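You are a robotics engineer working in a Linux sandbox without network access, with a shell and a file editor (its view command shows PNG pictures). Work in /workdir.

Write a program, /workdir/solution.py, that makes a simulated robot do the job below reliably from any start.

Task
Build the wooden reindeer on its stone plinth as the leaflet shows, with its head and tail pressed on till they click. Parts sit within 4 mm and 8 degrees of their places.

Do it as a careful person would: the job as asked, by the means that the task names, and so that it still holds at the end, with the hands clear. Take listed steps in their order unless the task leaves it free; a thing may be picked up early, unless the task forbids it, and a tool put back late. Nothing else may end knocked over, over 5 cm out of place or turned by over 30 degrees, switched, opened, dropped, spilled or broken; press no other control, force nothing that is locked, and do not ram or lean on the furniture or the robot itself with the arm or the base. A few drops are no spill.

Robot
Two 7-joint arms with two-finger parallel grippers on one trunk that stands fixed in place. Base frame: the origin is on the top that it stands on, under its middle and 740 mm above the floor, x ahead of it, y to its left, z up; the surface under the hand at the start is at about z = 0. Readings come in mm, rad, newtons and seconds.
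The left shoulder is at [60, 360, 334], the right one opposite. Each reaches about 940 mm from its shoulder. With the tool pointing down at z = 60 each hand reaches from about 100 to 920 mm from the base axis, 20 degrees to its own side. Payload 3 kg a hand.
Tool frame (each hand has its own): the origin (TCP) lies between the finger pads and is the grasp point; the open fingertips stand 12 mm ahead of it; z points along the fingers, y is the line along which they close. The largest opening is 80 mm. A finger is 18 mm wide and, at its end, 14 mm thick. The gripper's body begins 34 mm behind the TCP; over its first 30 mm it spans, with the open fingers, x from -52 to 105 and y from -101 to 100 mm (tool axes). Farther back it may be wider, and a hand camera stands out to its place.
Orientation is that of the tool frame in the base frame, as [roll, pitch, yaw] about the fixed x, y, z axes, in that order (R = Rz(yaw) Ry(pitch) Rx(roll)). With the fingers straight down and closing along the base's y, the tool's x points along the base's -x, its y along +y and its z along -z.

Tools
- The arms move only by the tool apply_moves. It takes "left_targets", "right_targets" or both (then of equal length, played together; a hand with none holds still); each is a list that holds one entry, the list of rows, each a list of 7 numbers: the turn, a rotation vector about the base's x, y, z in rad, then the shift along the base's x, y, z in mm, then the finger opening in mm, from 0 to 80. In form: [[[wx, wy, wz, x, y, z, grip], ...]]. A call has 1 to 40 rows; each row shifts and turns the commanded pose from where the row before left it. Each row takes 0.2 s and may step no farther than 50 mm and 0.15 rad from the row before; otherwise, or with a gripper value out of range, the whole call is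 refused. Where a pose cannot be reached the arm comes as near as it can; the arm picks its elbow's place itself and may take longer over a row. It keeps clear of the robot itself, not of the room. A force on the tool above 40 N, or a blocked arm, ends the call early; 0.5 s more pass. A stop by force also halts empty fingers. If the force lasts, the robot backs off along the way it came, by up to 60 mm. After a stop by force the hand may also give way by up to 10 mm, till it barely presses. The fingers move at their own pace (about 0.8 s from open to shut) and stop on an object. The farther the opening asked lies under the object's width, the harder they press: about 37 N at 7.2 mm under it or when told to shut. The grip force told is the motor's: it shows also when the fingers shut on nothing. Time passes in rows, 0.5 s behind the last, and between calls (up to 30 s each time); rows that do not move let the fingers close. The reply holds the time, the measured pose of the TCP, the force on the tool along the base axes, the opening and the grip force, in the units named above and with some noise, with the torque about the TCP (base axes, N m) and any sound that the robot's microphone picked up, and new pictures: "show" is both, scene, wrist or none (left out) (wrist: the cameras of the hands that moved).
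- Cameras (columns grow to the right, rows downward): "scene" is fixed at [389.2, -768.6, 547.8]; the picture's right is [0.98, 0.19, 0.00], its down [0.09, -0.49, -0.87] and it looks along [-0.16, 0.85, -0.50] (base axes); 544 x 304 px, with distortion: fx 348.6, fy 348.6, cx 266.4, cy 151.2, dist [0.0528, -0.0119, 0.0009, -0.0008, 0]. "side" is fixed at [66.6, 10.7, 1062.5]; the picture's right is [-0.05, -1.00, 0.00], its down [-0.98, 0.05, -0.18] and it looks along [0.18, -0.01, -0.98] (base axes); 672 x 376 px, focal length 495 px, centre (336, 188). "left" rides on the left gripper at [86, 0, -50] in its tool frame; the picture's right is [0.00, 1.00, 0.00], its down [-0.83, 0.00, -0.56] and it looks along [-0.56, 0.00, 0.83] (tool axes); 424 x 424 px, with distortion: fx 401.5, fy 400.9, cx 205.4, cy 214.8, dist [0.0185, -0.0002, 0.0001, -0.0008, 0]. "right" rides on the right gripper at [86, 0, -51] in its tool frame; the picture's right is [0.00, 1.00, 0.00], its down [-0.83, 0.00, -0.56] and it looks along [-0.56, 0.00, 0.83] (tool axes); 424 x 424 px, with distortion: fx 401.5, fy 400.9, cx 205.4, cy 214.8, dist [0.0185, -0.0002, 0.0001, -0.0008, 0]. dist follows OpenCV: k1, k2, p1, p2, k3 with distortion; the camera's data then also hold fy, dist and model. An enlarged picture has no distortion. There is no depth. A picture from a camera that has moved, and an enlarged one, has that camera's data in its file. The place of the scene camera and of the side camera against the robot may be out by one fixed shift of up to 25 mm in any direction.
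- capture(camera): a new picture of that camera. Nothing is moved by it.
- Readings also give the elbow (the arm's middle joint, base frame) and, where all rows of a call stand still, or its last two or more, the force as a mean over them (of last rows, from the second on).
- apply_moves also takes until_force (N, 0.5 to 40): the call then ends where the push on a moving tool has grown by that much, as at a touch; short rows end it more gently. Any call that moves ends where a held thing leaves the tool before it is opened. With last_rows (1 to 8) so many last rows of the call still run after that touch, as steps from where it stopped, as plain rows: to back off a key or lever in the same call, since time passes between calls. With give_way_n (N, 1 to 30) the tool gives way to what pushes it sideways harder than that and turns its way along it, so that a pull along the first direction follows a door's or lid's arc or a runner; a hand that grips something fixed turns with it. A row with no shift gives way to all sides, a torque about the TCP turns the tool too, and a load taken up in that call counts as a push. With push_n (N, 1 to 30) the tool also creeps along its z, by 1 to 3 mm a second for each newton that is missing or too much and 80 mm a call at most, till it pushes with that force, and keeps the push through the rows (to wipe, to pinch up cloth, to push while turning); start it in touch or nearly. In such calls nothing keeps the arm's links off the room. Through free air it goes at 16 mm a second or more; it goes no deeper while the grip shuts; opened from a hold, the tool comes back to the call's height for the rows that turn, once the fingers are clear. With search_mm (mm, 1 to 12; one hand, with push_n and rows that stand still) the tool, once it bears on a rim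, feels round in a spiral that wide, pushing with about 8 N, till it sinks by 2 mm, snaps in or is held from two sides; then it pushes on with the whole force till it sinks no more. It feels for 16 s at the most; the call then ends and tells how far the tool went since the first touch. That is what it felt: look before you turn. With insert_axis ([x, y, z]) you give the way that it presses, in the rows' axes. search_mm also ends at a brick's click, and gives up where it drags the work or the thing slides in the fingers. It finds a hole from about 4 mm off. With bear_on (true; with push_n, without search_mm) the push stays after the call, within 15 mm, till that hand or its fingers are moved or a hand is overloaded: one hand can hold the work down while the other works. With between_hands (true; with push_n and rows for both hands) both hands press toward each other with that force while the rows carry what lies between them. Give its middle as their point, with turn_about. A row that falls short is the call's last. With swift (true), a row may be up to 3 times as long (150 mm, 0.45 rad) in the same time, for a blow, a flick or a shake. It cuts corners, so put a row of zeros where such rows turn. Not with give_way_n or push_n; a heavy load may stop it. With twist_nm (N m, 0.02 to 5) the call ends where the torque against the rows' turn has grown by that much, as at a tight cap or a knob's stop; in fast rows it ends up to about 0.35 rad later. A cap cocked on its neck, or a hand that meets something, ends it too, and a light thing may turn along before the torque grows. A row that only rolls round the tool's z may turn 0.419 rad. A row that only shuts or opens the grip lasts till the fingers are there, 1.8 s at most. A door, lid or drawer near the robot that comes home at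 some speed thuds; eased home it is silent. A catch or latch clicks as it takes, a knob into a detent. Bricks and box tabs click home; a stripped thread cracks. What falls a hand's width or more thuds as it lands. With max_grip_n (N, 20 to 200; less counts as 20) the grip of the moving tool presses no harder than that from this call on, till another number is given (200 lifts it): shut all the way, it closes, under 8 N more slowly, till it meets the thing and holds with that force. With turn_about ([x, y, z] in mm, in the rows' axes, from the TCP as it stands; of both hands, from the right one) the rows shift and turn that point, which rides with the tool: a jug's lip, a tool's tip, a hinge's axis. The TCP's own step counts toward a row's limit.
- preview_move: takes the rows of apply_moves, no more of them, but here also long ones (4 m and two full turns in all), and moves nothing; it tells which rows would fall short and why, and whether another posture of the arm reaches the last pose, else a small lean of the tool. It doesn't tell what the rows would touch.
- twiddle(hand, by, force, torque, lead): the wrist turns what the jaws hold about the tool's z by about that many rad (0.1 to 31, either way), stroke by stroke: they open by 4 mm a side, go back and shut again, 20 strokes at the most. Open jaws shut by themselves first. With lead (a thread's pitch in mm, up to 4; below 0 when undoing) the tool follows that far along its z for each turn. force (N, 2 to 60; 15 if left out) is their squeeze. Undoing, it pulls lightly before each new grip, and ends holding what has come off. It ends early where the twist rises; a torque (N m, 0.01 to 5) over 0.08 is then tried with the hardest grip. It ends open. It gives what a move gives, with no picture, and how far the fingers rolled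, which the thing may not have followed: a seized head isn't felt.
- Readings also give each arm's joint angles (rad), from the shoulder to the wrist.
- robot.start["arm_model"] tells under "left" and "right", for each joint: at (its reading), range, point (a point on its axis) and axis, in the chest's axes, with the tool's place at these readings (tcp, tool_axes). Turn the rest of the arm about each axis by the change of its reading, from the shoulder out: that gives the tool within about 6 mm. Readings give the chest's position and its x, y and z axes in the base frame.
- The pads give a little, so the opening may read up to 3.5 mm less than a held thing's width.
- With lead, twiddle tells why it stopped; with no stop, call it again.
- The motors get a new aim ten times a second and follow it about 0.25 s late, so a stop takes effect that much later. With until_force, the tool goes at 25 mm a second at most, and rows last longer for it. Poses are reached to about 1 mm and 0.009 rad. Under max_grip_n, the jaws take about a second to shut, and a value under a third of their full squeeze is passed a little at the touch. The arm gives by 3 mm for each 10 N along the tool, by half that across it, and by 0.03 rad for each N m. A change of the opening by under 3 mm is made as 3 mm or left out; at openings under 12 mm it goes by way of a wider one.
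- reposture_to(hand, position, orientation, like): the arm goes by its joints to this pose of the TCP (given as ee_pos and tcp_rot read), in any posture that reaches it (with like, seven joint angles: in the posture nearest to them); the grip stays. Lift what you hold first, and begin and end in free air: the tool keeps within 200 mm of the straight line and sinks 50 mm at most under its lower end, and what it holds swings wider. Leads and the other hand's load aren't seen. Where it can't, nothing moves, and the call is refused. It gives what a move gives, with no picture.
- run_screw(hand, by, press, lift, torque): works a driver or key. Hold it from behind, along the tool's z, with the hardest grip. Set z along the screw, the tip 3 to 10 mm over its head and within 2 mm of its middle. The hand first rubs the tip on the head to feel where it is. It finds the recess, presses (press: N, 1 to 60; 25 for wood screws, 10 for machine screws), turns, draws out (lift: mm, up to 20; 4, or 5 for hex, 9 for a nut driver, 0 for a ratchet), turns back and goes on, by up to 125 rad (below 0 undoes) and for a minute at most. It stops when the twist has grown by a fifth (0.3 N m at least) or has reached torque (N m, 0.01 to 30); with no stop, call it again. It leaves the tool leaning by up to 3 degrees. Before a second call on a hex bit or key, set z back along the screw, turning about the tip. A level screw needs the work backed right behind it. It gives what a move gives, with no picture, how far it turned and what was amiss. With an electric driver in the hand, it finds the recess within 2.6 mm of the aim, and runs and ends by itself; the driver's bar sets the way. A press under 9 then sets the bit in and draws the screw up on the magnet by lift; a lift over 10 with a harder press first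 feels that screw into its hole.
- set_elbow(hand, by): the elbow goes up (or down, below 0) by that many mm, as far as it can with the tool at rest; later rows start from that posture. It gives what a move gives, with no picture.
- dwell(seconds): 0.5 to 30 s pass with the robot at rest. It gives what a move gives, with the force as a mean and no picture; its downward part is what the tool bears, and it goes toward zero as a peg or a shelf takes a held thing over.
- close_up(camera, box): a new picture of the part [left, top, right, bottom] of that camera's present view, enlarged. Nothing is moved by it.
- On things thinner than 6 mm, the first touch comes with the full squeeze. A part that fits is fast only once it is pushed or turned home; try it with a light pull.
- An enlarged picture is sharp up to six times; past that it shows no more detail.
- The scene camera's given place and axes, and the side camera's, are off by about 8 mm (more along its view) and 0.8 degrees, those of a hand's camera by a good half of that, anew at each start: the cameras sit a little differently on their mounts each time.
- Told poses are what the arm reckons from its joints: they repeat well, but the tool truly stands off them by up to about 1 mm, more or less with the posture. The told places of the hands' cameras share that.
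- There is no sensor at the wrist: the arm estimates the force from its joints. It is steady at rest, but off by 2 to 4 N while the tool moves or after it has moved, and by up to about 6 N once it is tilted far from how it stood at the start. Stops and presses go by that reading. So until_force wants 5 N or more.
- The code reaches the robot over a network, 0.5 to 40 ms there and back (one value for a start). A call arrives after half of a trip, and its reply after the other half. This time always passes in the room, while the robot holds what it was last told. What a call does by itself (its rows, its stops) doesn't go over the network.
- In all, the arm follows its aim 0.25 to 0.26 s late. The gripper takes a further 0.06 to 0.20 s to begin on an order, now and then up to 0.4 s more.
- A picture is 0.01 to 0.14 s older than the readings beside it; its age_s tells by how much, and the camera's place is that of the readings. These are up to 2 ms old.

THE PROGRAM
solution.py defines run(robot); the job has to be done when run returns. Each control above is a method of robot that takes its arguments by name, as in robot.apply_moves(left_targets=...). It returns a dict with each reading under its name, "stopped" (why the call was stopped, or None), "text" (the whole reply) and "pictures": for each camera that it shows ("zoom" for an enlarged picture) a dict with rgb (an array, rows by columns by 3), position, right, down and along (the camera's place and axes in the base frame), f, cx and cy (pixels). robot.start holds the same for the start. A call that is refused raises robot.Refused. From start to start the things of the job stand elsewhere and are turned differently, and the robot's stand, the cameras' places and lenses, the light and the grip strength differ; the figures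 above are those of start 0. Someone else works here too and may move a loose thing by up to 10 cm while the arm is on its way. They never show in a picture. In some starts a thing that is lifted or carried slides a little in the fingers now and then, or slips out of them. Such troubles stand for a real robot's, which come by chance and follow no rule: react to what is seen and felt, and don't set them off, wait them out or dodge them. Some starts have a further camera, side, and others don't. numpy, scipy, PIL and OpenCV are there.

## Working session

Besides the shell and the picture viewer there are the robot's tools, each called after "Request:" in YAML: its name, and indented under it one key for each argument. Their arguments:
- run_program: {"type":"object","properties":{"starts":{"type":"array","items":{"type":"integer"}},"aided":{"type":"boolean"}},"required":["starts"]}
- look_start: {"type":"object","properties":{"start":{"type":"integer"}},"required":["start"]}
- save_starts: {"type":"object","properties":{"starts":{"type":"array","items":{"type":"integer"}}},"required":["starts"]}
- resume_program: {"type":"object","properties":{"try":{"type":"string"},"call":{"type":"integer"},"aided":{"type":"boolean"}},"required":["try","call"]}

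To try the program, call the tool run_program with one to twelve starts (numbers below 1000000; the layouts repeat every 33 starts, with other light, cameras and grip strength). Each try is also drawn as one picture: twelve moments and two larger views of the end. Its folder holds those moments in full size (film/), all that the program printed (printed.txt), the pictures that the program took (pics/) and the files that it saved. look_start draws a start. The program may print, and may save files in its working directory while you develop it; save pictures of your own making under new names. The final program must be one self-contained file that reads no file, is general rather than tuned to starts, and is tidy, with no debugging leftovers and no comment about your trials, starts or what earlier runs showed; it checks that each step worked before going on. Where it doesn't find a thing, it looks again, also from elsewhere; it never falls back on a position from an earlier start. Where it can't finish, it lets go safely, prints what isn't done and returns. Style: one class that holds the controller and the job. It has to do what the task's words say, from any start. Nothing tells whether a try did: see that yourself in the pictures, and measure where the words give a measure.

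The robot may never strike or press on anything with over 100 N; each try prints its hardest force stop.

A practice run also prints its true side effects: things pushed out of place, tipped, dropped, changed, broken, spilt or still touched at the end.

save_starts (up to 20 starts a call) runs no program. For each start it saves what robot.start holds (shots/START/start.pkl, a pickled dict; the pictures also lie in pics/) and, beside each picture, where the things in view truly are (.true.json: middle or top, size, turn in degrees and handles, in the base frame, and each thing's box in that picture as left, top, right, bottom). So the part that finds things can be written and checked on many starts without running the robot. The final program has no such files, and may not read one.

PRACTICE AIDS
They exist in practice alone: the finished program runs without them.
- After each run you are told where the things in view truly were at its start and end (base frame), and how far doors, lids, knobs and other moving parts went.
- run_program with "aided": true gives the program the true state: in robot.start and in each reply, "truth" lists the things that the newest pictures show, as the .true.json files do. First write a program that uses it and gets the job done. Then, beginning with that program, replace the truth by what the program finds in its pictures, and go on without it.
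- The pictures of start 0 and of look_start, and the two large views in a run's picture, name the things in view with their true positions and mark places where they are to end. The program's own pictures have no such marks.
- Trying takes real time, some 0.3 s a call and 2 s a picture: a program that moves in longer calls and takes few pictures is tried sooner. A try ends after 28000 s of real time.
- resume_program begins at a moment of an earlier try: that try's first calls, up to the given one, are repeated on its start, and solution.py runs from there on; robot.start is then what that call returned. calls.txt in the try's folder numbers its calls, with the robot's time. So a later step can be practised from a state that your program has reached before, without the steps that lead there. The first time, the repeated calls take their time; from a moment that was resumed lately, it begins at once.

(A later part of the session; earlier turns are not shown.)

```bash
cd /workdir; cat dev/a2_parts.py; cat dev/consts.py
```

```text
def plinth_shape():
    top = [[sx * x, sy * y] for sx in (-1, 1) for sy in (-1, 1) for x, y in ((100, 45), (85, 60))]
    return shape([solid([[*p, z] for p in top for z in (-22, 0)], "stone")]
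                 + [disc(4.2, [x, y, 0], "hole") for x in (-40, 40) for y in (-15, 15)])


def leg_shape():
    tenon = [[sx * a, sy * a, z] for sx in (-1, 1) for sy in (-1, 1) for a, z in ((5, 70), (5, 82.5), (3.5, 84))]
    solids = [block([16, 40, 18], [0, 0, 61], "wood", 2), solid(tenon, "pale")]
    for y in (-15, 15):
        solids += [turned([(6.8, 0), (5.5, 9)], [0, y, 0], "dark"),
                   turned([(5.5, 9), (7.1, 54)], [0, y, 0], "wood"),
                   turned([(2.7, -14), (3.7, -13), (3.7, 0)], [0, y, 0], "pale")]
    return shape(solids)


def body_shape():
    return shape([block([128, 42, 40], [0, 0, 20], "wood", 8),
                  turned([(10.5, 38), (9.5, 72)], [43, 0, 0], "wood"),
                  turned([(4, 72), (4, 82), (3, 83)], [43, 0, 0], "pale"),
                  disc(3.8, [-48, 0, 40], "hole"), square(11, [-40, 0, 0]), square(11, [40, 0, 0])]
                 + [disc(3, [x, y, 40.1], "white") for x, y in ((-34, -6), (-28, 8), (-16, -7), (-4, 7), (8, -6))])


def collar_shape():
    wall = ((17.3, -6), (17.3, 6), (12.3, 6), (11.1, 4.8), (11.1, -4.8), (12.3, -6))
    return shape([solid([[r * np.cos(a), r * np.sin(a), z] for a in np.radians([start, start + 18]) for r, z in wall], "red")
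                  for start in range(0, 360, 18)], boxes=[(np.eye(4), np.array([17.0, 17.0, 6.0]))])


def head_shape():
    solids = [block([36, 34, 32], [0, 0, 16], "wood", 3.4),
              turned([(13.3, 17), (9, 42.2), (5.8, 46)], [0, 0, 14.5], "wood", turn(Y, 90)),
              ball(5, [46, 0, 17.3], "dark"), disc(4.3, [0, 0, 0], "hole")]
    for side in (-1, 1):
        solids += [square(6.6, [-2, side * 8.5, 32]), disc(2.1, [9, side * 17.1, 22], "dark", turn(X, 90)),
                   turned([(1.9, 0), (5.1, 7), (0.8, 18.2)], [-13, side * 16, 24], "ear", turn(X, -side * 65), 0.4)]
    return shape(solids)


def antler_shape():
    return shape([block([6.2, 6.2, 13], [0, 0, -5.5], "cream", 0.8), block([8, 9, 12], [0, 0, 6], "cream", 1.2),
                  tine((-0.2, 10), (16.4, 34.3), 5.2, 6), tine((15.7, 31), (20.4, 65.2), 4.8, 6),
                  tine((15.4, 31.2), (39.6, 44), 4.6, 6), tine((17.5, 46.3), (4, 59.2), 4.8, 6)])


def tail_shape():
    return shape([turned([(6, 0), (8.5, 7), (8, 16), (2, 28)], [0, 0, 0], "white"),
                  turned([(2.5, -12), (3.5, -11), (3.5, 0)], [0, 0, 0], "pale")])


def board_shape():
    return shape([block([270, 280, 18], [0, 0, -9], "board")])


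def hand_shape(gap):
    """The gripper in its tool frame."""
    solids = [solid([[sx * x, sy * 102, z] for sx in (-1, 1) for sy in (-1, 1) for x, z in ((19, -34), (31, -112))], "hand"),
              block([24, 30, 32], [-41, 0, -66], "hand"), block([26, 26, 26], [93, 0, -67], "hand", 0, turn(Y, -34))]
    pad = [(9, -6.5), (9, 9), (6, 12.3)]
    shank = [(9, 8, -6.5), (9, 15, -6.5), (10.5, 11, -34), (10.5, 26.5, -34), (10.5, 26.5, -22)]
    for side in (-1, 1):
        solids += [solid([[sx * x, side * (gap / 2 + y), z] for sx in (-1, 1) for x, z in pad for y in (0, 14.5)], "hand"),
                   solid([[sx * x, side * (gap / 2 + y), z] for sx in (-1, 1) for x, y, z in shank], "hand")]
    return shape(solids)


def hand_balls(gap):
    """The gripper as points and balls (x, y, z, radius) in its tool frame."""
    finger = [(x, y, z) for x in (-9, -3, 3, 9) for y in (0, 7, 14.5) for z in (-6, 1.5, 9) if y != 7 or abs(x) == 9]
    finger += [(x, y, 12.3) for x in (-6, 0, 6) for y in (0, 7, 14.5)]
    finger += [(x, y, z) for x in (-10.5, 0, 10.5) for y, z in ((11, -15), (21, -15), (11, -26), (26.5, -24))]
    balls = [(x, side * (gap / 2 + y), z, 0) for side in (-1, 1) for x, y, z in finger]
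    balls += [(x, y, -39, 5) for x in (-14, 14) for y in np.linspace(-96, 96, 17)]
    balls += [(0, y, -53, 19.5) for y in np.linspace(-83, 83, 13)] + [(0, y, -86, 31) for y in np.linspace(-72, 72, 7)]
    return np.array(balls + [(-41, 0, -66, 23), (93, 0, -67, 22), (70, 0, -82, 9), (50, 0, -90, 9)], float)


# ---------------------------------------------------------------- arms

REST_POSTURE = np.array([0, -0.1, 0, 2.3, 0, 0.8, -0.6])
WRIST_BALLS = np.array([(0, 0, -250, 50), (0, 0, -207, 56), (0, 0, -165, 50), (0, 0, -130, 46), (0, 64, -134, 29)], float)
BULK_BALLS = np.array([(0, y, -70, 38) for y in (-68, -34, 0, 34, 68)]
                      + [(93, 0, -67, 23), (-41, 0, -66, 23), (0, 45, -8, 25), (0, -45, -8, 25), (0, 0, -8, 25)], float)
FOOT_BALLS = np.array([(0, 0, 10, 88), (0, 0, 75, 76), (0, 0, 145, 66), (0, 0, 210, 66), (-80, 0, 45, 88)], float)


def arm_model(told, chest):
    """Joint axes and ranges of an arm, in the base frame."""
    axes = unit(np.array(told["axis"]) @ chest[:3, :3].T)
    u, _, v = np.linalg.svd(np.array(told["tool_axes"]).T)
    low, high = np.array(told["range"]).T
    return Record(at=np.array(told["at"]), low=low, high=high, points=carry(chest, told["point"]), axes=axes,
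                  cross=np.cross(np.eye(3), axes[:, None]), tool=chest @ frame(told["tcp"], u @ v))


def forward(arm, joints):
    """Tool poses, joint points and joint axes of many postures."""
    count = len(joints)
    axes, shift = np.tile(np.eye(3), (count, 1, 1)), np.zeros((count, 3))
    points, directions = np.empty((2, count, 7, 3))
    sine, versine = np.sin(joints - arm.at), 1 - np.cos(joints - arm.at)
    for i, cross in enumerate(arm.cross):
        points[:, i], directions[:, i] = axes @ arm.points[i] + shift, axes @ arm.axes[i]
        axes = axes @ (np.eye(3) + sine[:, i, None, None] * cross + versine[:, i, None, None] * (cross @ cross))
        shift = points[:, i] - axes @ arm.points[i]
    return frame(shift, axes) @ arm.tool, points, directions


def solve(arm, goals, joints, rounds=30, margin=0.12):
    """Postures near the given ones that reach the goal poses, and which of them do."""
    low, high = arm.low + margin, arm.high - margin
    joints, miss = np.clip(joints, low, high), np.full(len(joints), np.inf)
    live = np.arange(len(joints))
    for _ in range(rounds):
        tool, points, directions = forward(arm, joints[live])
        error = np.hstack([(goals[live, :3, 3] - tool[:, :3, 3]) / 300,
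                           spin_of(goals[live, :3, :3] @ tool[:, :3, :3].transpose(0, 2, 1))])
        miss[live] = np.linalg.norm(error, axis=1)
        busy = miss[live] > 5e-4
        if not busy.any():
            break
        jacobian = np.concatenate([np.cross(directions, tool[:, None, :3, 3] - points) / 300, directions], 2)[busy]
        live, error = live[busy], error[busy]
        error *= np.minimum(1, 0.7 / miss[live])[:, None]
        for _ in range(2):
            step = (jacobian @ np.linalg.solve(jacobian.transpose(0, 2, 1) @ jacobian + 2e-3 * np.eye(6), error[..., None]))[..., 0]
            jacobian = jacobian * ~((joints[live] <= low) & (step < 0) | (joints[live] >= high) & (step > 0))[..., None]
        joints[live] = np.clip(joints[live] + step, low, high)
    return joints, miss < 2e-3


def link_balls(arm, joints):
    """Tool poses, and the arm as balls from the shoulder to the fingers: centres and radii."""
    tool, points, axes = forward(arm, joints)
    shoulder, upper, elbow, wrist = (points[:, i] for i in (1, 2, 3, 4))
    forearm = axes[:, 4] * np.sign(((wrist - elbow) * axes[:, 4]).sum(1))[:, None]
    balls = [(shoulder + 68 * axes[:, 1], 64), (shoulder - 68 * axes[:, 1], 64), (shoulder, 66),
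             (0.7 * shoulder + 0.3 * upper, 62), (0.35 * shoulder + 0.65 * upper, 62),
             (elbow + 52 * axes[:, 3], 60), (elbow - 52 * axes[:, 3], 60), (wrist - 310 * forearm, 62),
             (wrist - 230 * forearm, 60), (wrist - 120 * forearm + 45 * axes[:, 5], 55),
             (wrist - 120 * forearm - 45 * axes[:, 5], 55), (wrist + 68 * axes[:, 5], 56),
             (wrist - 68 * axes[:, 5], 56), (wrist, 58)]
    on_tool = np.vstack([WRIST_BALLS, BULK_BALLS])
    centres = np.concatenate([np.stack([c for c, _ in balls], 1), carry(tool, on_tool[:, :3])], 1)
    return tool, centres, np.r_[[r for _, r in balls], on_tool[:, 3]]


def distance(centres, radii, obstacles, cap=40.0):
    """For each set of balls, its least distance (up to cap) from obstacles: boxes swollen by a radius."""
    result = np.full(len(centres), cap)
    middle = centres.mean(1)
    reach = (np.linalg.norm(centres - middle[:, None], axis=2) + radii).max(1)
    for pose, half, swell in obstacles:
        near = box_distance(middle, pose, half) - reach - swell < result
        if near.any():
            result[near] = np.minimum(result[near], (box_distance(centres[near], pose, half) - radii).min(1) - swell)
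    return result


def slab(low, high):
    """An upright obstacle between two corners."""
    return frame(np.add(low, high) / 2), np.subtract(high, low) / 2, 0.0


PARKED = {"left": np.array([0.8, -0.3, -0.75, 1.7, 0.0, 1.5, 0.0]), "right": np.array([0.8, -0.3, -0.75, 1.7, 0.0, 1.5, 0.0])}
```

```bash
cd /workdir; cat dev/b_vis.py
```

```text
# ---------------------------------------------------------------- pictures

def make_view(picture, hand):
    """An enlarged picture with its told camera pose, as brightness and two colour differences."""
    u, _, v = np.linalg.svd(np.array([picture["right"], picture["down"], picture["along"]]).T)
    red, green, blue = picture["rgb"].astype(np.float32).transpose(2, 0, 1)
    colours = np.dstack([(red + green + blue) / 3, red - green, (red + green) / 2 - blue])
    told = frame(picture["position"], u @ v)
    return Record(hand=hand, told=told, pose=told, rgb=picture["rgb"], colours=cv2.GaussianBlur(colours, (0, 0), 0.8),
                  f=picture["f"], centre=np.array([picture["cx"], picture["cy"]]), blinds=[])


def project(view, points):
    local = (points - view.pose[:3, 3]) @ view.pose[:3, :3]
    return view.f * local[..., :2] / np.maximum(local[..., 2:], 1) + view.centre


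def unproject(view, pixel, height):
    """Where a pixel's ray meets a level plane."""
    ray = view.pose[:3, :3] @ np.r_[(pixel - view.centre) / view.f, 1]
    return view.pose[:3, 3] + ray * (height - view.pose[2, 3]) / ray[2]


def sample(image, pixels):
    pixels = pixels.astype(np.float32)
    return cv2.remap(image, pixels[..., 0], pixels[..., 1], cv2.INTER_LINEAR, borderMode=cv2.BORDER_REPLICATE)


def outline(view, model, pose, others=()):
    """The contour samples of a thing that a view shows, with their outward normals in the picture."""
    eye = view.pose[:3, 3]
    facing = (model.faces * (carry(inverse(pose), eye) - model.points)[:, None]).sum(2)
    index = np.flatnonzero(facing[:, 0] * facing[:, 1] < 0)
    points = carry(pose, model.points[index])
    pixels = project(view, points)
    keep = ((pixels > 4) & (pixels < np.array(view.colours.shape[1::-1]) - 5)).all(1)
    for blind, at, margin in [(model, pose, -0.2), *others, *view.blinds]:
        keep[keep] = ~hidden(points[keep], eye, blind, at, margin)
    index, points, pixels = index[keep], points[keep], pixels[keep]
    across = np.cross(model.tangents[index] @ pose[:3, :3].T, unit(points - eye))
    foreshortening = np.linalg.norm(across, axis=1)
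    across *= np.sign((across * (model.faces[index].sum(1) @ pose[:3, :3].T)).sum(1))[:, None]
    flat = (across @ view.pose[:3, :3])[:, :2]
    depth = (points - eye) @ view.pose[:3, 2]
    return Record(points=points, pixels=pixels, normals=unit(flat), tones=model.tones[index], scale=view.f / depth,
                  across=across / np.maximum(np.linalg.norm(flat, axis=1), 1e-9)[:, None],
                  weights=np.minimum(model.lengths[index] * foreshortening, 2.0))


def find_edges(view, line, reach):
    """Along each contour normal: where the picture has edges (mm outward), and how clear they are."""
    steps = np.arange(-reach - 2, reach + 3)
    tangents = line.normals[:, ::-1] * [-1, 1]
    rays = line.pixels[:, None] + steps[:, None] * line.normals[:, None]
    profile = sum(sample(view.colours, rays + k * tangents[:, None]) for k in (-2, 0, 2)) / 3
    change = profile[:, 2:] - profile[:, :-2]
    level = profile[:, 1:-1, :1] + 12
    change[..., 1:] -= change[..., :1] * profile[:, 1:-1, 1:] / level
    slope = np.linalg.norm(change * [1, 2.5, 2.0], axis=2)
    before, peak, after = slope[:, :-2], slope[:, 1:-1], slope[:, 2:]
    is_peak = (peak >= before) & (peak > after)
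    offsets = steps[2:-2] + 0.5 * (before - after) / np.minimum(before - 2 * peak + after, -1e-9) * is_peak
    contrast = is_peak * peak / level[:, 1:-1, 0]
    clarity = contrast ** 2 / (contrast ** 2 + 0.08 ** 2) * np.sqrt(contrast / contrast.max(1, keepdims=True).clip(1e-6))
    return offsets / line.scale[:, None], clarity


def match(view, line):
    """The share of a contour that lies on clear edges."""
    if line.weights.sum() < 8:
        return 0.0
    offsets, clarity = find_edges(view, line, 4)
    width = np.hypot(0.35, 0.7 / line.scale)[:, None]
    return float((clarity * np.exp(-0.5 * (offsets / width) ** 2)).max(1) @ line.weights / line.weights.sum())


def fit(views, things, widths=(2.0, 1.2, 0.7, 0.4), mounts=None):
    """Move things, and each view a little, till the models' contours lie on the pictures' edges.

    A thing's slack (radians and mm about its pivot, in its slack_axes) holds it to where it was expected.
    With mounts (a correction of each hand camera's place) those are fitted too.
    """
    hands = list(mounts or ())
    view_at, mount_at = 6 * len(things), 6 * (len(things) + len(views))
    expected = [thing.pose for thing in things]
    stiffness = np.diag(np.r_[np.zeros(view_at), np.tile(np.repeat([0.0008, 0.3], 3), len(views)) ** -2,
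                              np.tile(np.repeat([0.012, 8.0], 3), len(hands)) ** -2.0] if hands else
                        np.r_[np.zeros(view_at), np.tile(np.repeat([0.0008, 0.3], 3), len(views)) ** -2])
    for i, thing in enumerate(things):
        axes = np.kron(np.eye(2), thing.slack_axes)
        stiffness[6 * i:6 * i + 6, 6 * i:6 * i + 6] = axes @ np.diag(np.array(thing.slack, float) ** -2) @ axes.T
    state = np.zeros(len(stiffness))
    for k, hand in enumerate(hands):
        state[mount_at + 6 * k:mount_at + 6 * k + 6] = twist_between(np.eye(4), mounts[hand])
    rest = [view.pose for view in views]
    for width in widths:
        rows, found, weights, blur = [], [], [], []
        for j, view in enumerate(views):
            for i, thing in enumerate(things):
                line = outline(view, thing.model, thing.pose, [(o.model, o.pose, -0.2) for o in things if o is not thing])
                if len(line.points) < 4:
                    continue
                spread = np.hypot(width, 0.7 / line.scale)
                offsets, clarity = find_edges(view, line, int(np.ceil(2.6 * (spread * line.scale).mean())))
                row = np.zeros((len(offsets), len(state)))
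                row[:, 6 * i:6 * i + 6] = np.hstack(
                    [np.cross(line.points - carry(thing.pose, thing.pivot), line.across), line.across])
                camera = -np.hstack([np.cross(line.points - view.pose[:3, 3], line.across) @ view.pose[:3, :3],
                                     line.across @ view.pose[:3, :3]])
                row[:, view_at + 6 * j:view_at + 6 * j + 6] = camera
                if hands:
                    k = mount_at + 6 * hands.index(view.hand)
                    row[:, k:k + 6] = camera
                rows.append(row)
                found.append((offsets, clarity))
                weights.append(line.weights / np.hypot(0.7, 1 / line.scale) ** 2)
                blur.append(spread[:, None])
        step = np.zeros(len(state))
        for _ in range(6 if rows else 0):
            normal, pull = stiffness.copy(), -stiffness @ state
            for row, (offsets, clarity), weight, spread in zip(rows, found, weights, blur):
                belief = clarity * np.exp(-0.5 * ((offsets - (row @ step)[:, None]) / spread) ** 2)
                total = belief.sum(1) + 1e-12
                trusted = row.T * (weight * total / (total + 0.15))
                normal += trusted @ row
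                pull += trusted @ ((belief * offsets).sum(1) / total)
            step = np.linalg.solve(normal, pull)
        state += step
        for i, thing in enumerate(things):
            thing.pose = nudged(expected[i], state[6 * i:6 * i + 6], carry(expected[i], thing.pivot))
        for k, hand in enumerate(hands):
            mounts[hand] = nudged(np.eye(4), state[mount_at + 6 * k:mount_at + 6 * k + 6], np.zeros(3))
        for j, view in enumerate(views):
            base = view.told @ mounts[view.hand] if hands else rest[j]
            view.pose = base @ nudged(np.eye(4), state[view_at + 6 * j:view_at + 6 * j + 6], np.zeros(3))
```

```bash
cd /workdir; cat dev/c_motion.py; cat dev/dbg.py; cat dev/t1.py
```

```text
class ReindeerBuilder:
    """Drives the two arms and builds the reindeer with them."""

    def __init__(self, robot):
        self.robot = robot
        self.state = start = robot.start
        self.random = np.random.default_rng(0)
        chest = frame(start["chest position"], np.array(start["chest axes"]).T)
        self.arms = {hand: arm_model(start["arm_model"][hand], chest) for hand in HANDS}
        self.aim = {hand: self.tool(hand) for hand in HANDS}
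        self.opening = {hand: float(min(80, start[hand + "_finger_gap"])) for hand in HANDS}
        self.lens = start["pictures"]["left"]
        self.told_mount = {hand: inverse(self.tool(hand)) @ make_view(start["pictures"][hand], hand).told for hand in HANDS}
        self.mounts = {hand: np.eye(4) for hand in HANDS}
        self.load = {hand: None for hand in HANDS}
        self.things = []
        self.room = self.room_boxes(far=650, left=535, sheet=-700) + [slab([0, -900, 0], [900, 900, 130])]

    # ------------------------------------------------------------ readings and plain moves

    def tool(self, hand):
        return frame(self.state[hand + "_ee_pos"], Rotation.from_euler("xyz", self.state[hand + "_tcp_rot"]).as_matrix())

    def joints(self, hand):
        return np.array(self.state[hand + "_joint angles"])

    def gap(self, hand):
        return self.state[hand + "_finger_gap"]

    def force(self, hand):
        return np.array(self.state[hand + "_contact_force"])

    def rows(self, hand, goal, step):
        twist = twist_between(self.aim[hand], goal)
        count = max(1, int(np.ceil(max(np.linalg.norm(twist[3:]) / step, np.linalg.norm(twist[:3]) / (0.004 * step)))))
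        return [[*map(float, twist / min(count, 36)), self.opening[hand]]] * min(count, 36)

    def move(self, hand, goal, step=20.0, still=0, **options):
        """Go straight to a pose, then rest for some rows. False if the move was stopped."""
        start = self.aim[hand]
        rows = self.rows(hand, goal, step) + [[0, 0, 0, 0, 0, 0, self.opening[hand]]] * still
        self.state = self.robot.apply_moves(**{hand + "_targets": [rows]}, **options)
        self.aim[hand] = goal
        if self.state["stopped"] or np.linalg.norm(self.force(hand)) < 5 < np.linalg.norm(twist_between(goal, self.tool(hand))[3:]):
            twist, got = twist_between(start, goal), self.tool(hand)[:3, 3] - start[:3, 3]
            share = got @ twist[3:] / max(twist[3:] @ twist[3:], 1e-6)
            on_line = nudged(start, np.clip(share, 0, 1) * twist, start[:3, 3])
            off = np.linalg.norm(on_line[:3, 3] - self.tool(hand)[:3, 3])
            self.aim[hand] = on_line if off < 2.5 else self.tool(hand)
            return False
        return True

    def jaws(self, hand, opening):
        self.opening[hand] = float(np.clip(opening, 0, 80))
        self.move(hand, self.aim[hand])

    def in_reach(self, hand, *goals):
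        """Whether the arm's own controller can follow straight lines through these poses."""
        rows = [[*map(float, twist_between(a, b) / 4), self.opening[hand]]
                for a, b in zip((self.aim[hand],) + goals, goals) for _ in range(4)]
        return "fall short" not in self.robot.preview_move(**{hand + "_targets": [rows]})["text"]

    # ------------------------------------------------------------ free space

    @staticmethod
    def room_boxes(far, left, sheet):
        """The table, the two walls, the camera post, and the leaflet that leans before the far wall."""
        slope = frame([far - 200, (sheet + 900) / 2, 0], turn(Y, 27)) @ frame([150, 0, 150])
        return [slab([-900, -1500, -500], [1500, 1500, 0]), slab([far, -1500, 0], [1500, 1500, 1500]),
                slab([-900, left, 0], [1500, 1500, 1500]), slab([-900, -1500, 0], [1500, -700, 300]),
                slab([-70, -50, 0], [50, 50, 60]), slab([-90, -30, 50], [90, 30, 115]), slab([-200, -25, 0], [15, 25, 1500]),
                slab([-250, -150, 780], [120, 150, 1500]), (slope, np.array([150, (900 - sheet) / 2, 150]), 0.0)]

    def obstacles(self, skip=()):
        """The room and all things that are neither held nor to be skipped."""
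        skip = [*skip, *(load.thing for load in self.load.values() if load)]
        return self.room + [(thing.pose @ pose, half, 0.0) for thing in self.things
                            if not any(thing is other for other in skip) for pose, half in thing.model.boxes]

    def robot_obstacles(self, hand, other_joints=None):
        """Both arms' feet and the other arm with its load, as obstacles."""
        other = OTHER[hand]
        tool, centres, radii = link_balls(self.arms[other], np.atleast_2d(
            self.joints(other) if other_joints is None else other_joints))
        balls = [(c, r) for row in centres for c, r in zip(row, radii)]
        balls += [(arm.points[0] * [1, 1, 0] + ball[:3], ball[3]) for arm in self.arms.values() for ball in FOOT_BALLS]
        result = [(frame(c), np.zeros(3), r + 8) for c, r in balls]
        if self.load[other]:
            load = self.load[other]
            result += [(at @ load.grip @ pose, half, 0.0) for at in tool for pose, half in load.thing.model.boxes]
        return result

    def hand_room(self, tools, gap, obstacles):
        """Free space round the gripper at each of these poses."""
        balls = hand_balls(gap)
        return distance(carry(tools, balls[:, :3]), balls[:, 3], obstacles)

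    def arm_room(self, hand, joints, obstacles):
        """Free space round the links from the elbow to the wrist in each posture, and between them and the shoulder."""
        _, centres, radii = link_balls(self.arms[hand], joints)
        links = slice(5, -len(BULK_BALLS))
        own = np.linalg.norm(centres[:, 9:, None] - centres[:, None, :5], axis=3) - radii[9:, None] - radii[:5] - 4
        bent = np.linalg.norm(centres[:, -len(BULK_BALLS):, None] - centres[:, None, 7:11], axis=3) \
            - radii[-len(BULK_BALLS):, None] - radii[7:11] + 8
        return np.minimum.reduce([distance(centres[:, links], radii[links] + 6, obstacles), own.min((1, 2)), bent.min((1, 2))])

    def room_for(self, hand, joints, obstacles):
        """Free space round the whole arm, with what it holds, in each posture."""
        tools = forward(self.arms[hand], joints)[0]
        room = np.minimum(self.arm_room(hand, joints, obstacles), self.hand_room(tools, self.gap(hand), obstacles))
        if self.load[hand]:
            load = self.load[hand]
            room = np.minimum(room, distance(carry(tools @ load.grip, load.thing.model.skin), 3.0, obstacles))
        return room

    def postures(self, hand, poses, obstacles, seeds=8):
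        """For each sequence of tool poses, the best postures that run through it, and their cost."""
        arm, (count, length) = self.arms[hand], poses.shape[:2]
        starts = REST_POSTURE + self.random.normal(size=(count, seeds, 7)) * [0.6, 0.4, 0.6, 0.3, 1.1, 0.6, 1.4]
        starts[:, 0], starts[:, 1] = self.joints(hand), REST_POSTURE
        poses, joints = np.repeat(poses, seeds, 0), np.zeros((count * seeds, length, 7))
        live, previous = np.arange(count * seeds), starts.reshape(-1, 7)
        cost = np.zeros(count * seeds)
        for k in range(length):
            if len(live):
                joints[live, k], good = solve(arm, poses[live, k], previous, 10 if k else 30)
                room = self.arm_room(hand, joints[live, k], obstacles)
                good &= (room > 0) & ((np.abs(joints[live, k] - previous).max(1) < 0.5) | (k == 0))
                edge = np.minimum(joints[live, k] - arm.low, arm.high - joints[live, k])
                cost[live] = np.maximum(cost[live], (((joints[live, k] - REST_POSTURE) * [.4, .6, .6, .2, .45, .3, .15]) ** 2).sum(1)
                                        + 1.5 * (1 - room / 40) ** 2 + 20 * (np.maximum(0, 0.35 - edge) ** 2).sum(1))
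                cost[live[~good]] = np.inf
                live, previous = live[good], joints[live[good], k]
        cost = cost.reshape(count, seeds)
        best = cost.argmin(1)
        return joints.reshape(count, seeds, length, 7)[np.arange(count), best], cost.min(1)

    # ------------------------------------------------------------ travel

    def route(self, hand, goal, obstacles):
        """Postures to pass through so that straight joint moves lead to the goal in free space, or None."""
        arm, start = self.arms[hand], self.joints(hand)
        ends = np.array([start, goal])
        need = np.clip(self.room_for(hand, ends, obstacles) - 1.5, -10, 16)

        def free(a, b):
            length = np.abs(b - a).max(1)
            result = np.ones(len(a), bool)
            for spacing in (0.5, 0.06):
                index = np.flatnonzero(result)
                if len(index):
                    counts = np.ceil(length[index] / spacing).astype(int) + 1
                    owner = np.repeat(index, counts)
                    share = np.concatenate([np.linspace(0, 1, n + 2)[1:-1] for n in counts])
                    joints = a[owner] + share[:, None] * (b - a)[owner]
                    away = np.abs(joints[:, None] - ends).max(2)
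                    wanted = np.minimum(16, (need + 25 * np.maximum(0, away - 0.1)).min(1))
                    result[owner[self.room_for(hand, joints, obstacles) < wanted]] = False
            return result

        if free(ends[:1], ends[1:])[0]:
            return [goal]
        tools = forward(arm, ends)[0]
        for spread in (0.25, 0.5, 0.9):
            lifts = self.random.normal(size=(2, 20, 3)) * 200 * spread + [0, 0, 130]
            raised = solve(arm, (frame(lifts) @ tools[:, None]).reshape(-1, 4, 4), np.repeat(ends, 20, 0))[0]
            mixed = self.random.dirichlet([1, 1, 1], 50) @ np.vstack([ends, PARKED[hand]])
            vias = np.vstack([raised, mixed + self.random.normal(size=mixed.shape) * spread])
            vias = np.clip(vias, arm.low + 0.12, arm.high - 0.12)
            vias = vias[self.room_for(hand, vias, obstacles) > 18]
            first, last = (vias[free(np.broadcast_to(end, vias.shape), vias)] for end in ends)
            if len(first) and len(last):
                i, j = np.indices((len(first), len(last))).reshape(2, -1)
                length = sum(np.linalg.norm(d, axis=1) for d in (first[i] - start, last[j] - first[i], goal - last[j]))
                for chunk in np.array_split(np.argsort(length)[:240], 8):
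                    good = chunk[free(first[i[chunk]], last[j[chunk]])] if len(chunk) else chunk
                    if len(good):
                        return [first[i[good[0]]], last[j[good[0]]], goal]
        return None

    def travel(self, hand, joints, pose=None):
        """Go through free space to a posture; pose is the tool's exact goal. False if it can't."""
        path = self.route(hand, joints, self.obstacles() + self.robot_obstacles(hand))
        if path is None:
            return False
        stops = [stop for a, b in zip([self.joints(hand)] + path, path) if np.abs(b - a).max() > 1e-6
                 for stop in np.linspace(a, b, int(np.ceil((np.abs(b - a) / [1, 1, 1, 1, 1.3, 1.3, 2.5]).max())) + 1)[1:]]
        for stop in stops:
            goal = pose if pose is not None and stop is stops[-1] else forward(self.arms[hand], stop[None])[0][0]
            try:
                self.state = self.robot.reposture_to(
                    hand=hand, position=goal[:3, 3].tolist(), like=stop.tolist(),
                    orientation=Rotation.from_matrix(goal[:3, :3]).as_euler("xyz").tolist())
            except self.robot.Refused:
                return False
            arrived = not self.state["stopped"] and np.linalg.norm(twist_between(goal, self.tool(hand))[3:]) < 4
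            self.aim[hand] = goal if arrived else self.tool(hand)
            if not arrived:
                return False
        return True

    def park(self, hand):
        return np.abs(self.joints(hand) - PARKED[hand]).max() < 0.2 or self.travel(hand, PARKED[hand])

    # ------------------------------------------------------------ looking

    def camera(self, hand, tool=None):
        return (self.tool(hand) if tool is None else tool) @ self.told_mount[hand] @ self.mounts[hand]

    def snap(self, hand, target=None, size=0):
        """A picture from a hand's camera, enlarged so as to span a size (mm) round a target."""
        height, width = self.lens["rgb"].shape[:2]
        half, middle = min(height, width) / 2, np.array([width, height]) / 2
        if target is not None:
            local = carry(inverse(self.camera(hand)), target)
            scale = self.lens["f"] / max(local[2], 30)
            half = np.clip(scale * size / 2, half / 4, half)
            middle = np.clip(local[:2] * scale + [self.lens["cx"], self.lens["cy"]], half, 2 * middle - half)
        corner = np.floor(middle - half).astype(int)
        box = [*corner.tolist(), *(corner + int(2 * half)).tolist()]
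        view = make_view(self.robot.close_up(camera=hand, box=box)["pictures"]["zoom"], hand)
        view.pose = view.told @ self.mounts[hand]
        view.blinds = [(hand_shape(round(self.gap(h))), self.tool(h), 1.2 if h == hand else 2.0) for h in HANDS]
        return view

    def view_poses(self, hand, target, directions, ranges, rolls):
        """Tool poses whose camera looks at a target from directions, distances and rolls; with the direction of each."""
        toward = -unit(directions)
        right = unit(np.cross(Z + 1e-3 * X, -toward))
        axes = np.stack([right, np.cross(toward, right), toward], -1)
        cameras = (frame(target, axes)[:, None, None] @ frame(-np.outer(ranges, Z))[:, None] @ frame(axes=turn(Z, rolls)))
        return cameras.reshape(-1, 4, 4) @ inverse(self.camera(hand, np.eye(4))), np.repeat(
            np.arange(len(toward)), len(ranges) * len(rolls))

    def go_to_best(self, hand, tools, costs, obstacles=None, most=160):
        """Travel to the cheapest of these tool poses that can be reached. Returns its index, or None."""
        obstacles = obstacles or self.obstacles() + self.robot_obstacles(hand)
        room = self.hand_room(tools, self.gap(hand), obstacles)
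        costs = np.where(room > 14, costs + (1 - room / 40), np.inf)
        order = np.argsort(costs)[:np.isfinite(costs).sum()]
        for chunk in (order[k:k + most] for k in range(0, min(len(order), 5 * most), most)):
            joints, cost = self.postures(hand, tools[chunk, None], obstacles, seeds=5)
            cost += costs[chunk] + 0.15 * np.abs(joints[:, 0] - self.joints(hand)).max(1)
            for k in np.argsort(cost)[:4]:
                if np.isfinite(cost[k]) and self.travel(hand, joints[k, 0], tools[chunk[k]]):
                    return chunk[k]
        return None


class Logged:
    def __init__(s, robot):
        s.r = robot; s.start = robot.start; s.Refused = robot.Refused; s.log = [('start', {}, robot.start)]
    def __getattr__(s, name):
        f = getattr(s.r, name)
        def call(**k):
            try: rep = f(**k)
            except s.Refused as e:
                s.log.append((name, k, str(e))); print('   REFUSED', name, str(e)[:200]); raise
            s.log.append((name, k, rep))
            if rep.get('stopped') and 'as much as was asked' not in rep['stopped']: print('   STOP', len(s.log) - 1, name, rep['stopped'][:300])
            if name == 'preview_move' and 'short' in rep['text']: print('   PREVIEW', rep['text'][:300])
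            extra = [x for x in rep if x not in ('stopped', 'text', 'time_s', 'pictures', 'truth') and not x.startswith(('left', 'right', 'chest', 'stopped in'))]
            if name in ('apply_moves', 'reposture_to') and extra: print('   NOTE', len(s.log) - 1, [(x, rep[x]) for x in extra])
            return rep
        return call
    def dump(s):
        import pickle
        pickle.dump(s.log, open('log.pkl', 'wb'))
def sphere_dirs(az,el):
    az,el=np.radians(np.array([(a,e) for a in az for e in el],float)).T
    return np.c_[np.cos(el)*np.cos(az),np.cos(el)*np.sin(az),np.sin(el)]
def run(robot):
    import time,pickle
    robot=Logged(robot); b=ReindeerBuilder(robot); out=[]
    try:
        for h in HANDS:
            p=b.tool(h); b.move(h,frame([min(p[0,3],500),np.clip(p[1,3],-500,400),400],p[:3,:3]),40); print(h,b.park(h),b.tool(h)[:3,3].round())
        for h,targets in (('left',[(200,400),(480,380),(480,60),(180,110)]),('right',[(180,-130),(480,-170),(450,-420),(240,-440)])):
            for t in targets:
                t0=time.time()
                D=np.vstack([Z,sphere_dirs(range(0,360,30),(78,66))]); tools,idx=b.view_poses(h,[*t,0],D,[500],np.arange(0,360,30))
                k=b.go_to_best(h,tools,angle(D[idx],Z)/20)
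                if k is None: print('no view',h,t); continue
                v=b.snap(h); out.append(v); print(h,t,D[idx[k]].round(2),b.joints(h),round(time.time()-t0,1))
            b.park(h)
    finally:
        robot.dump()
```

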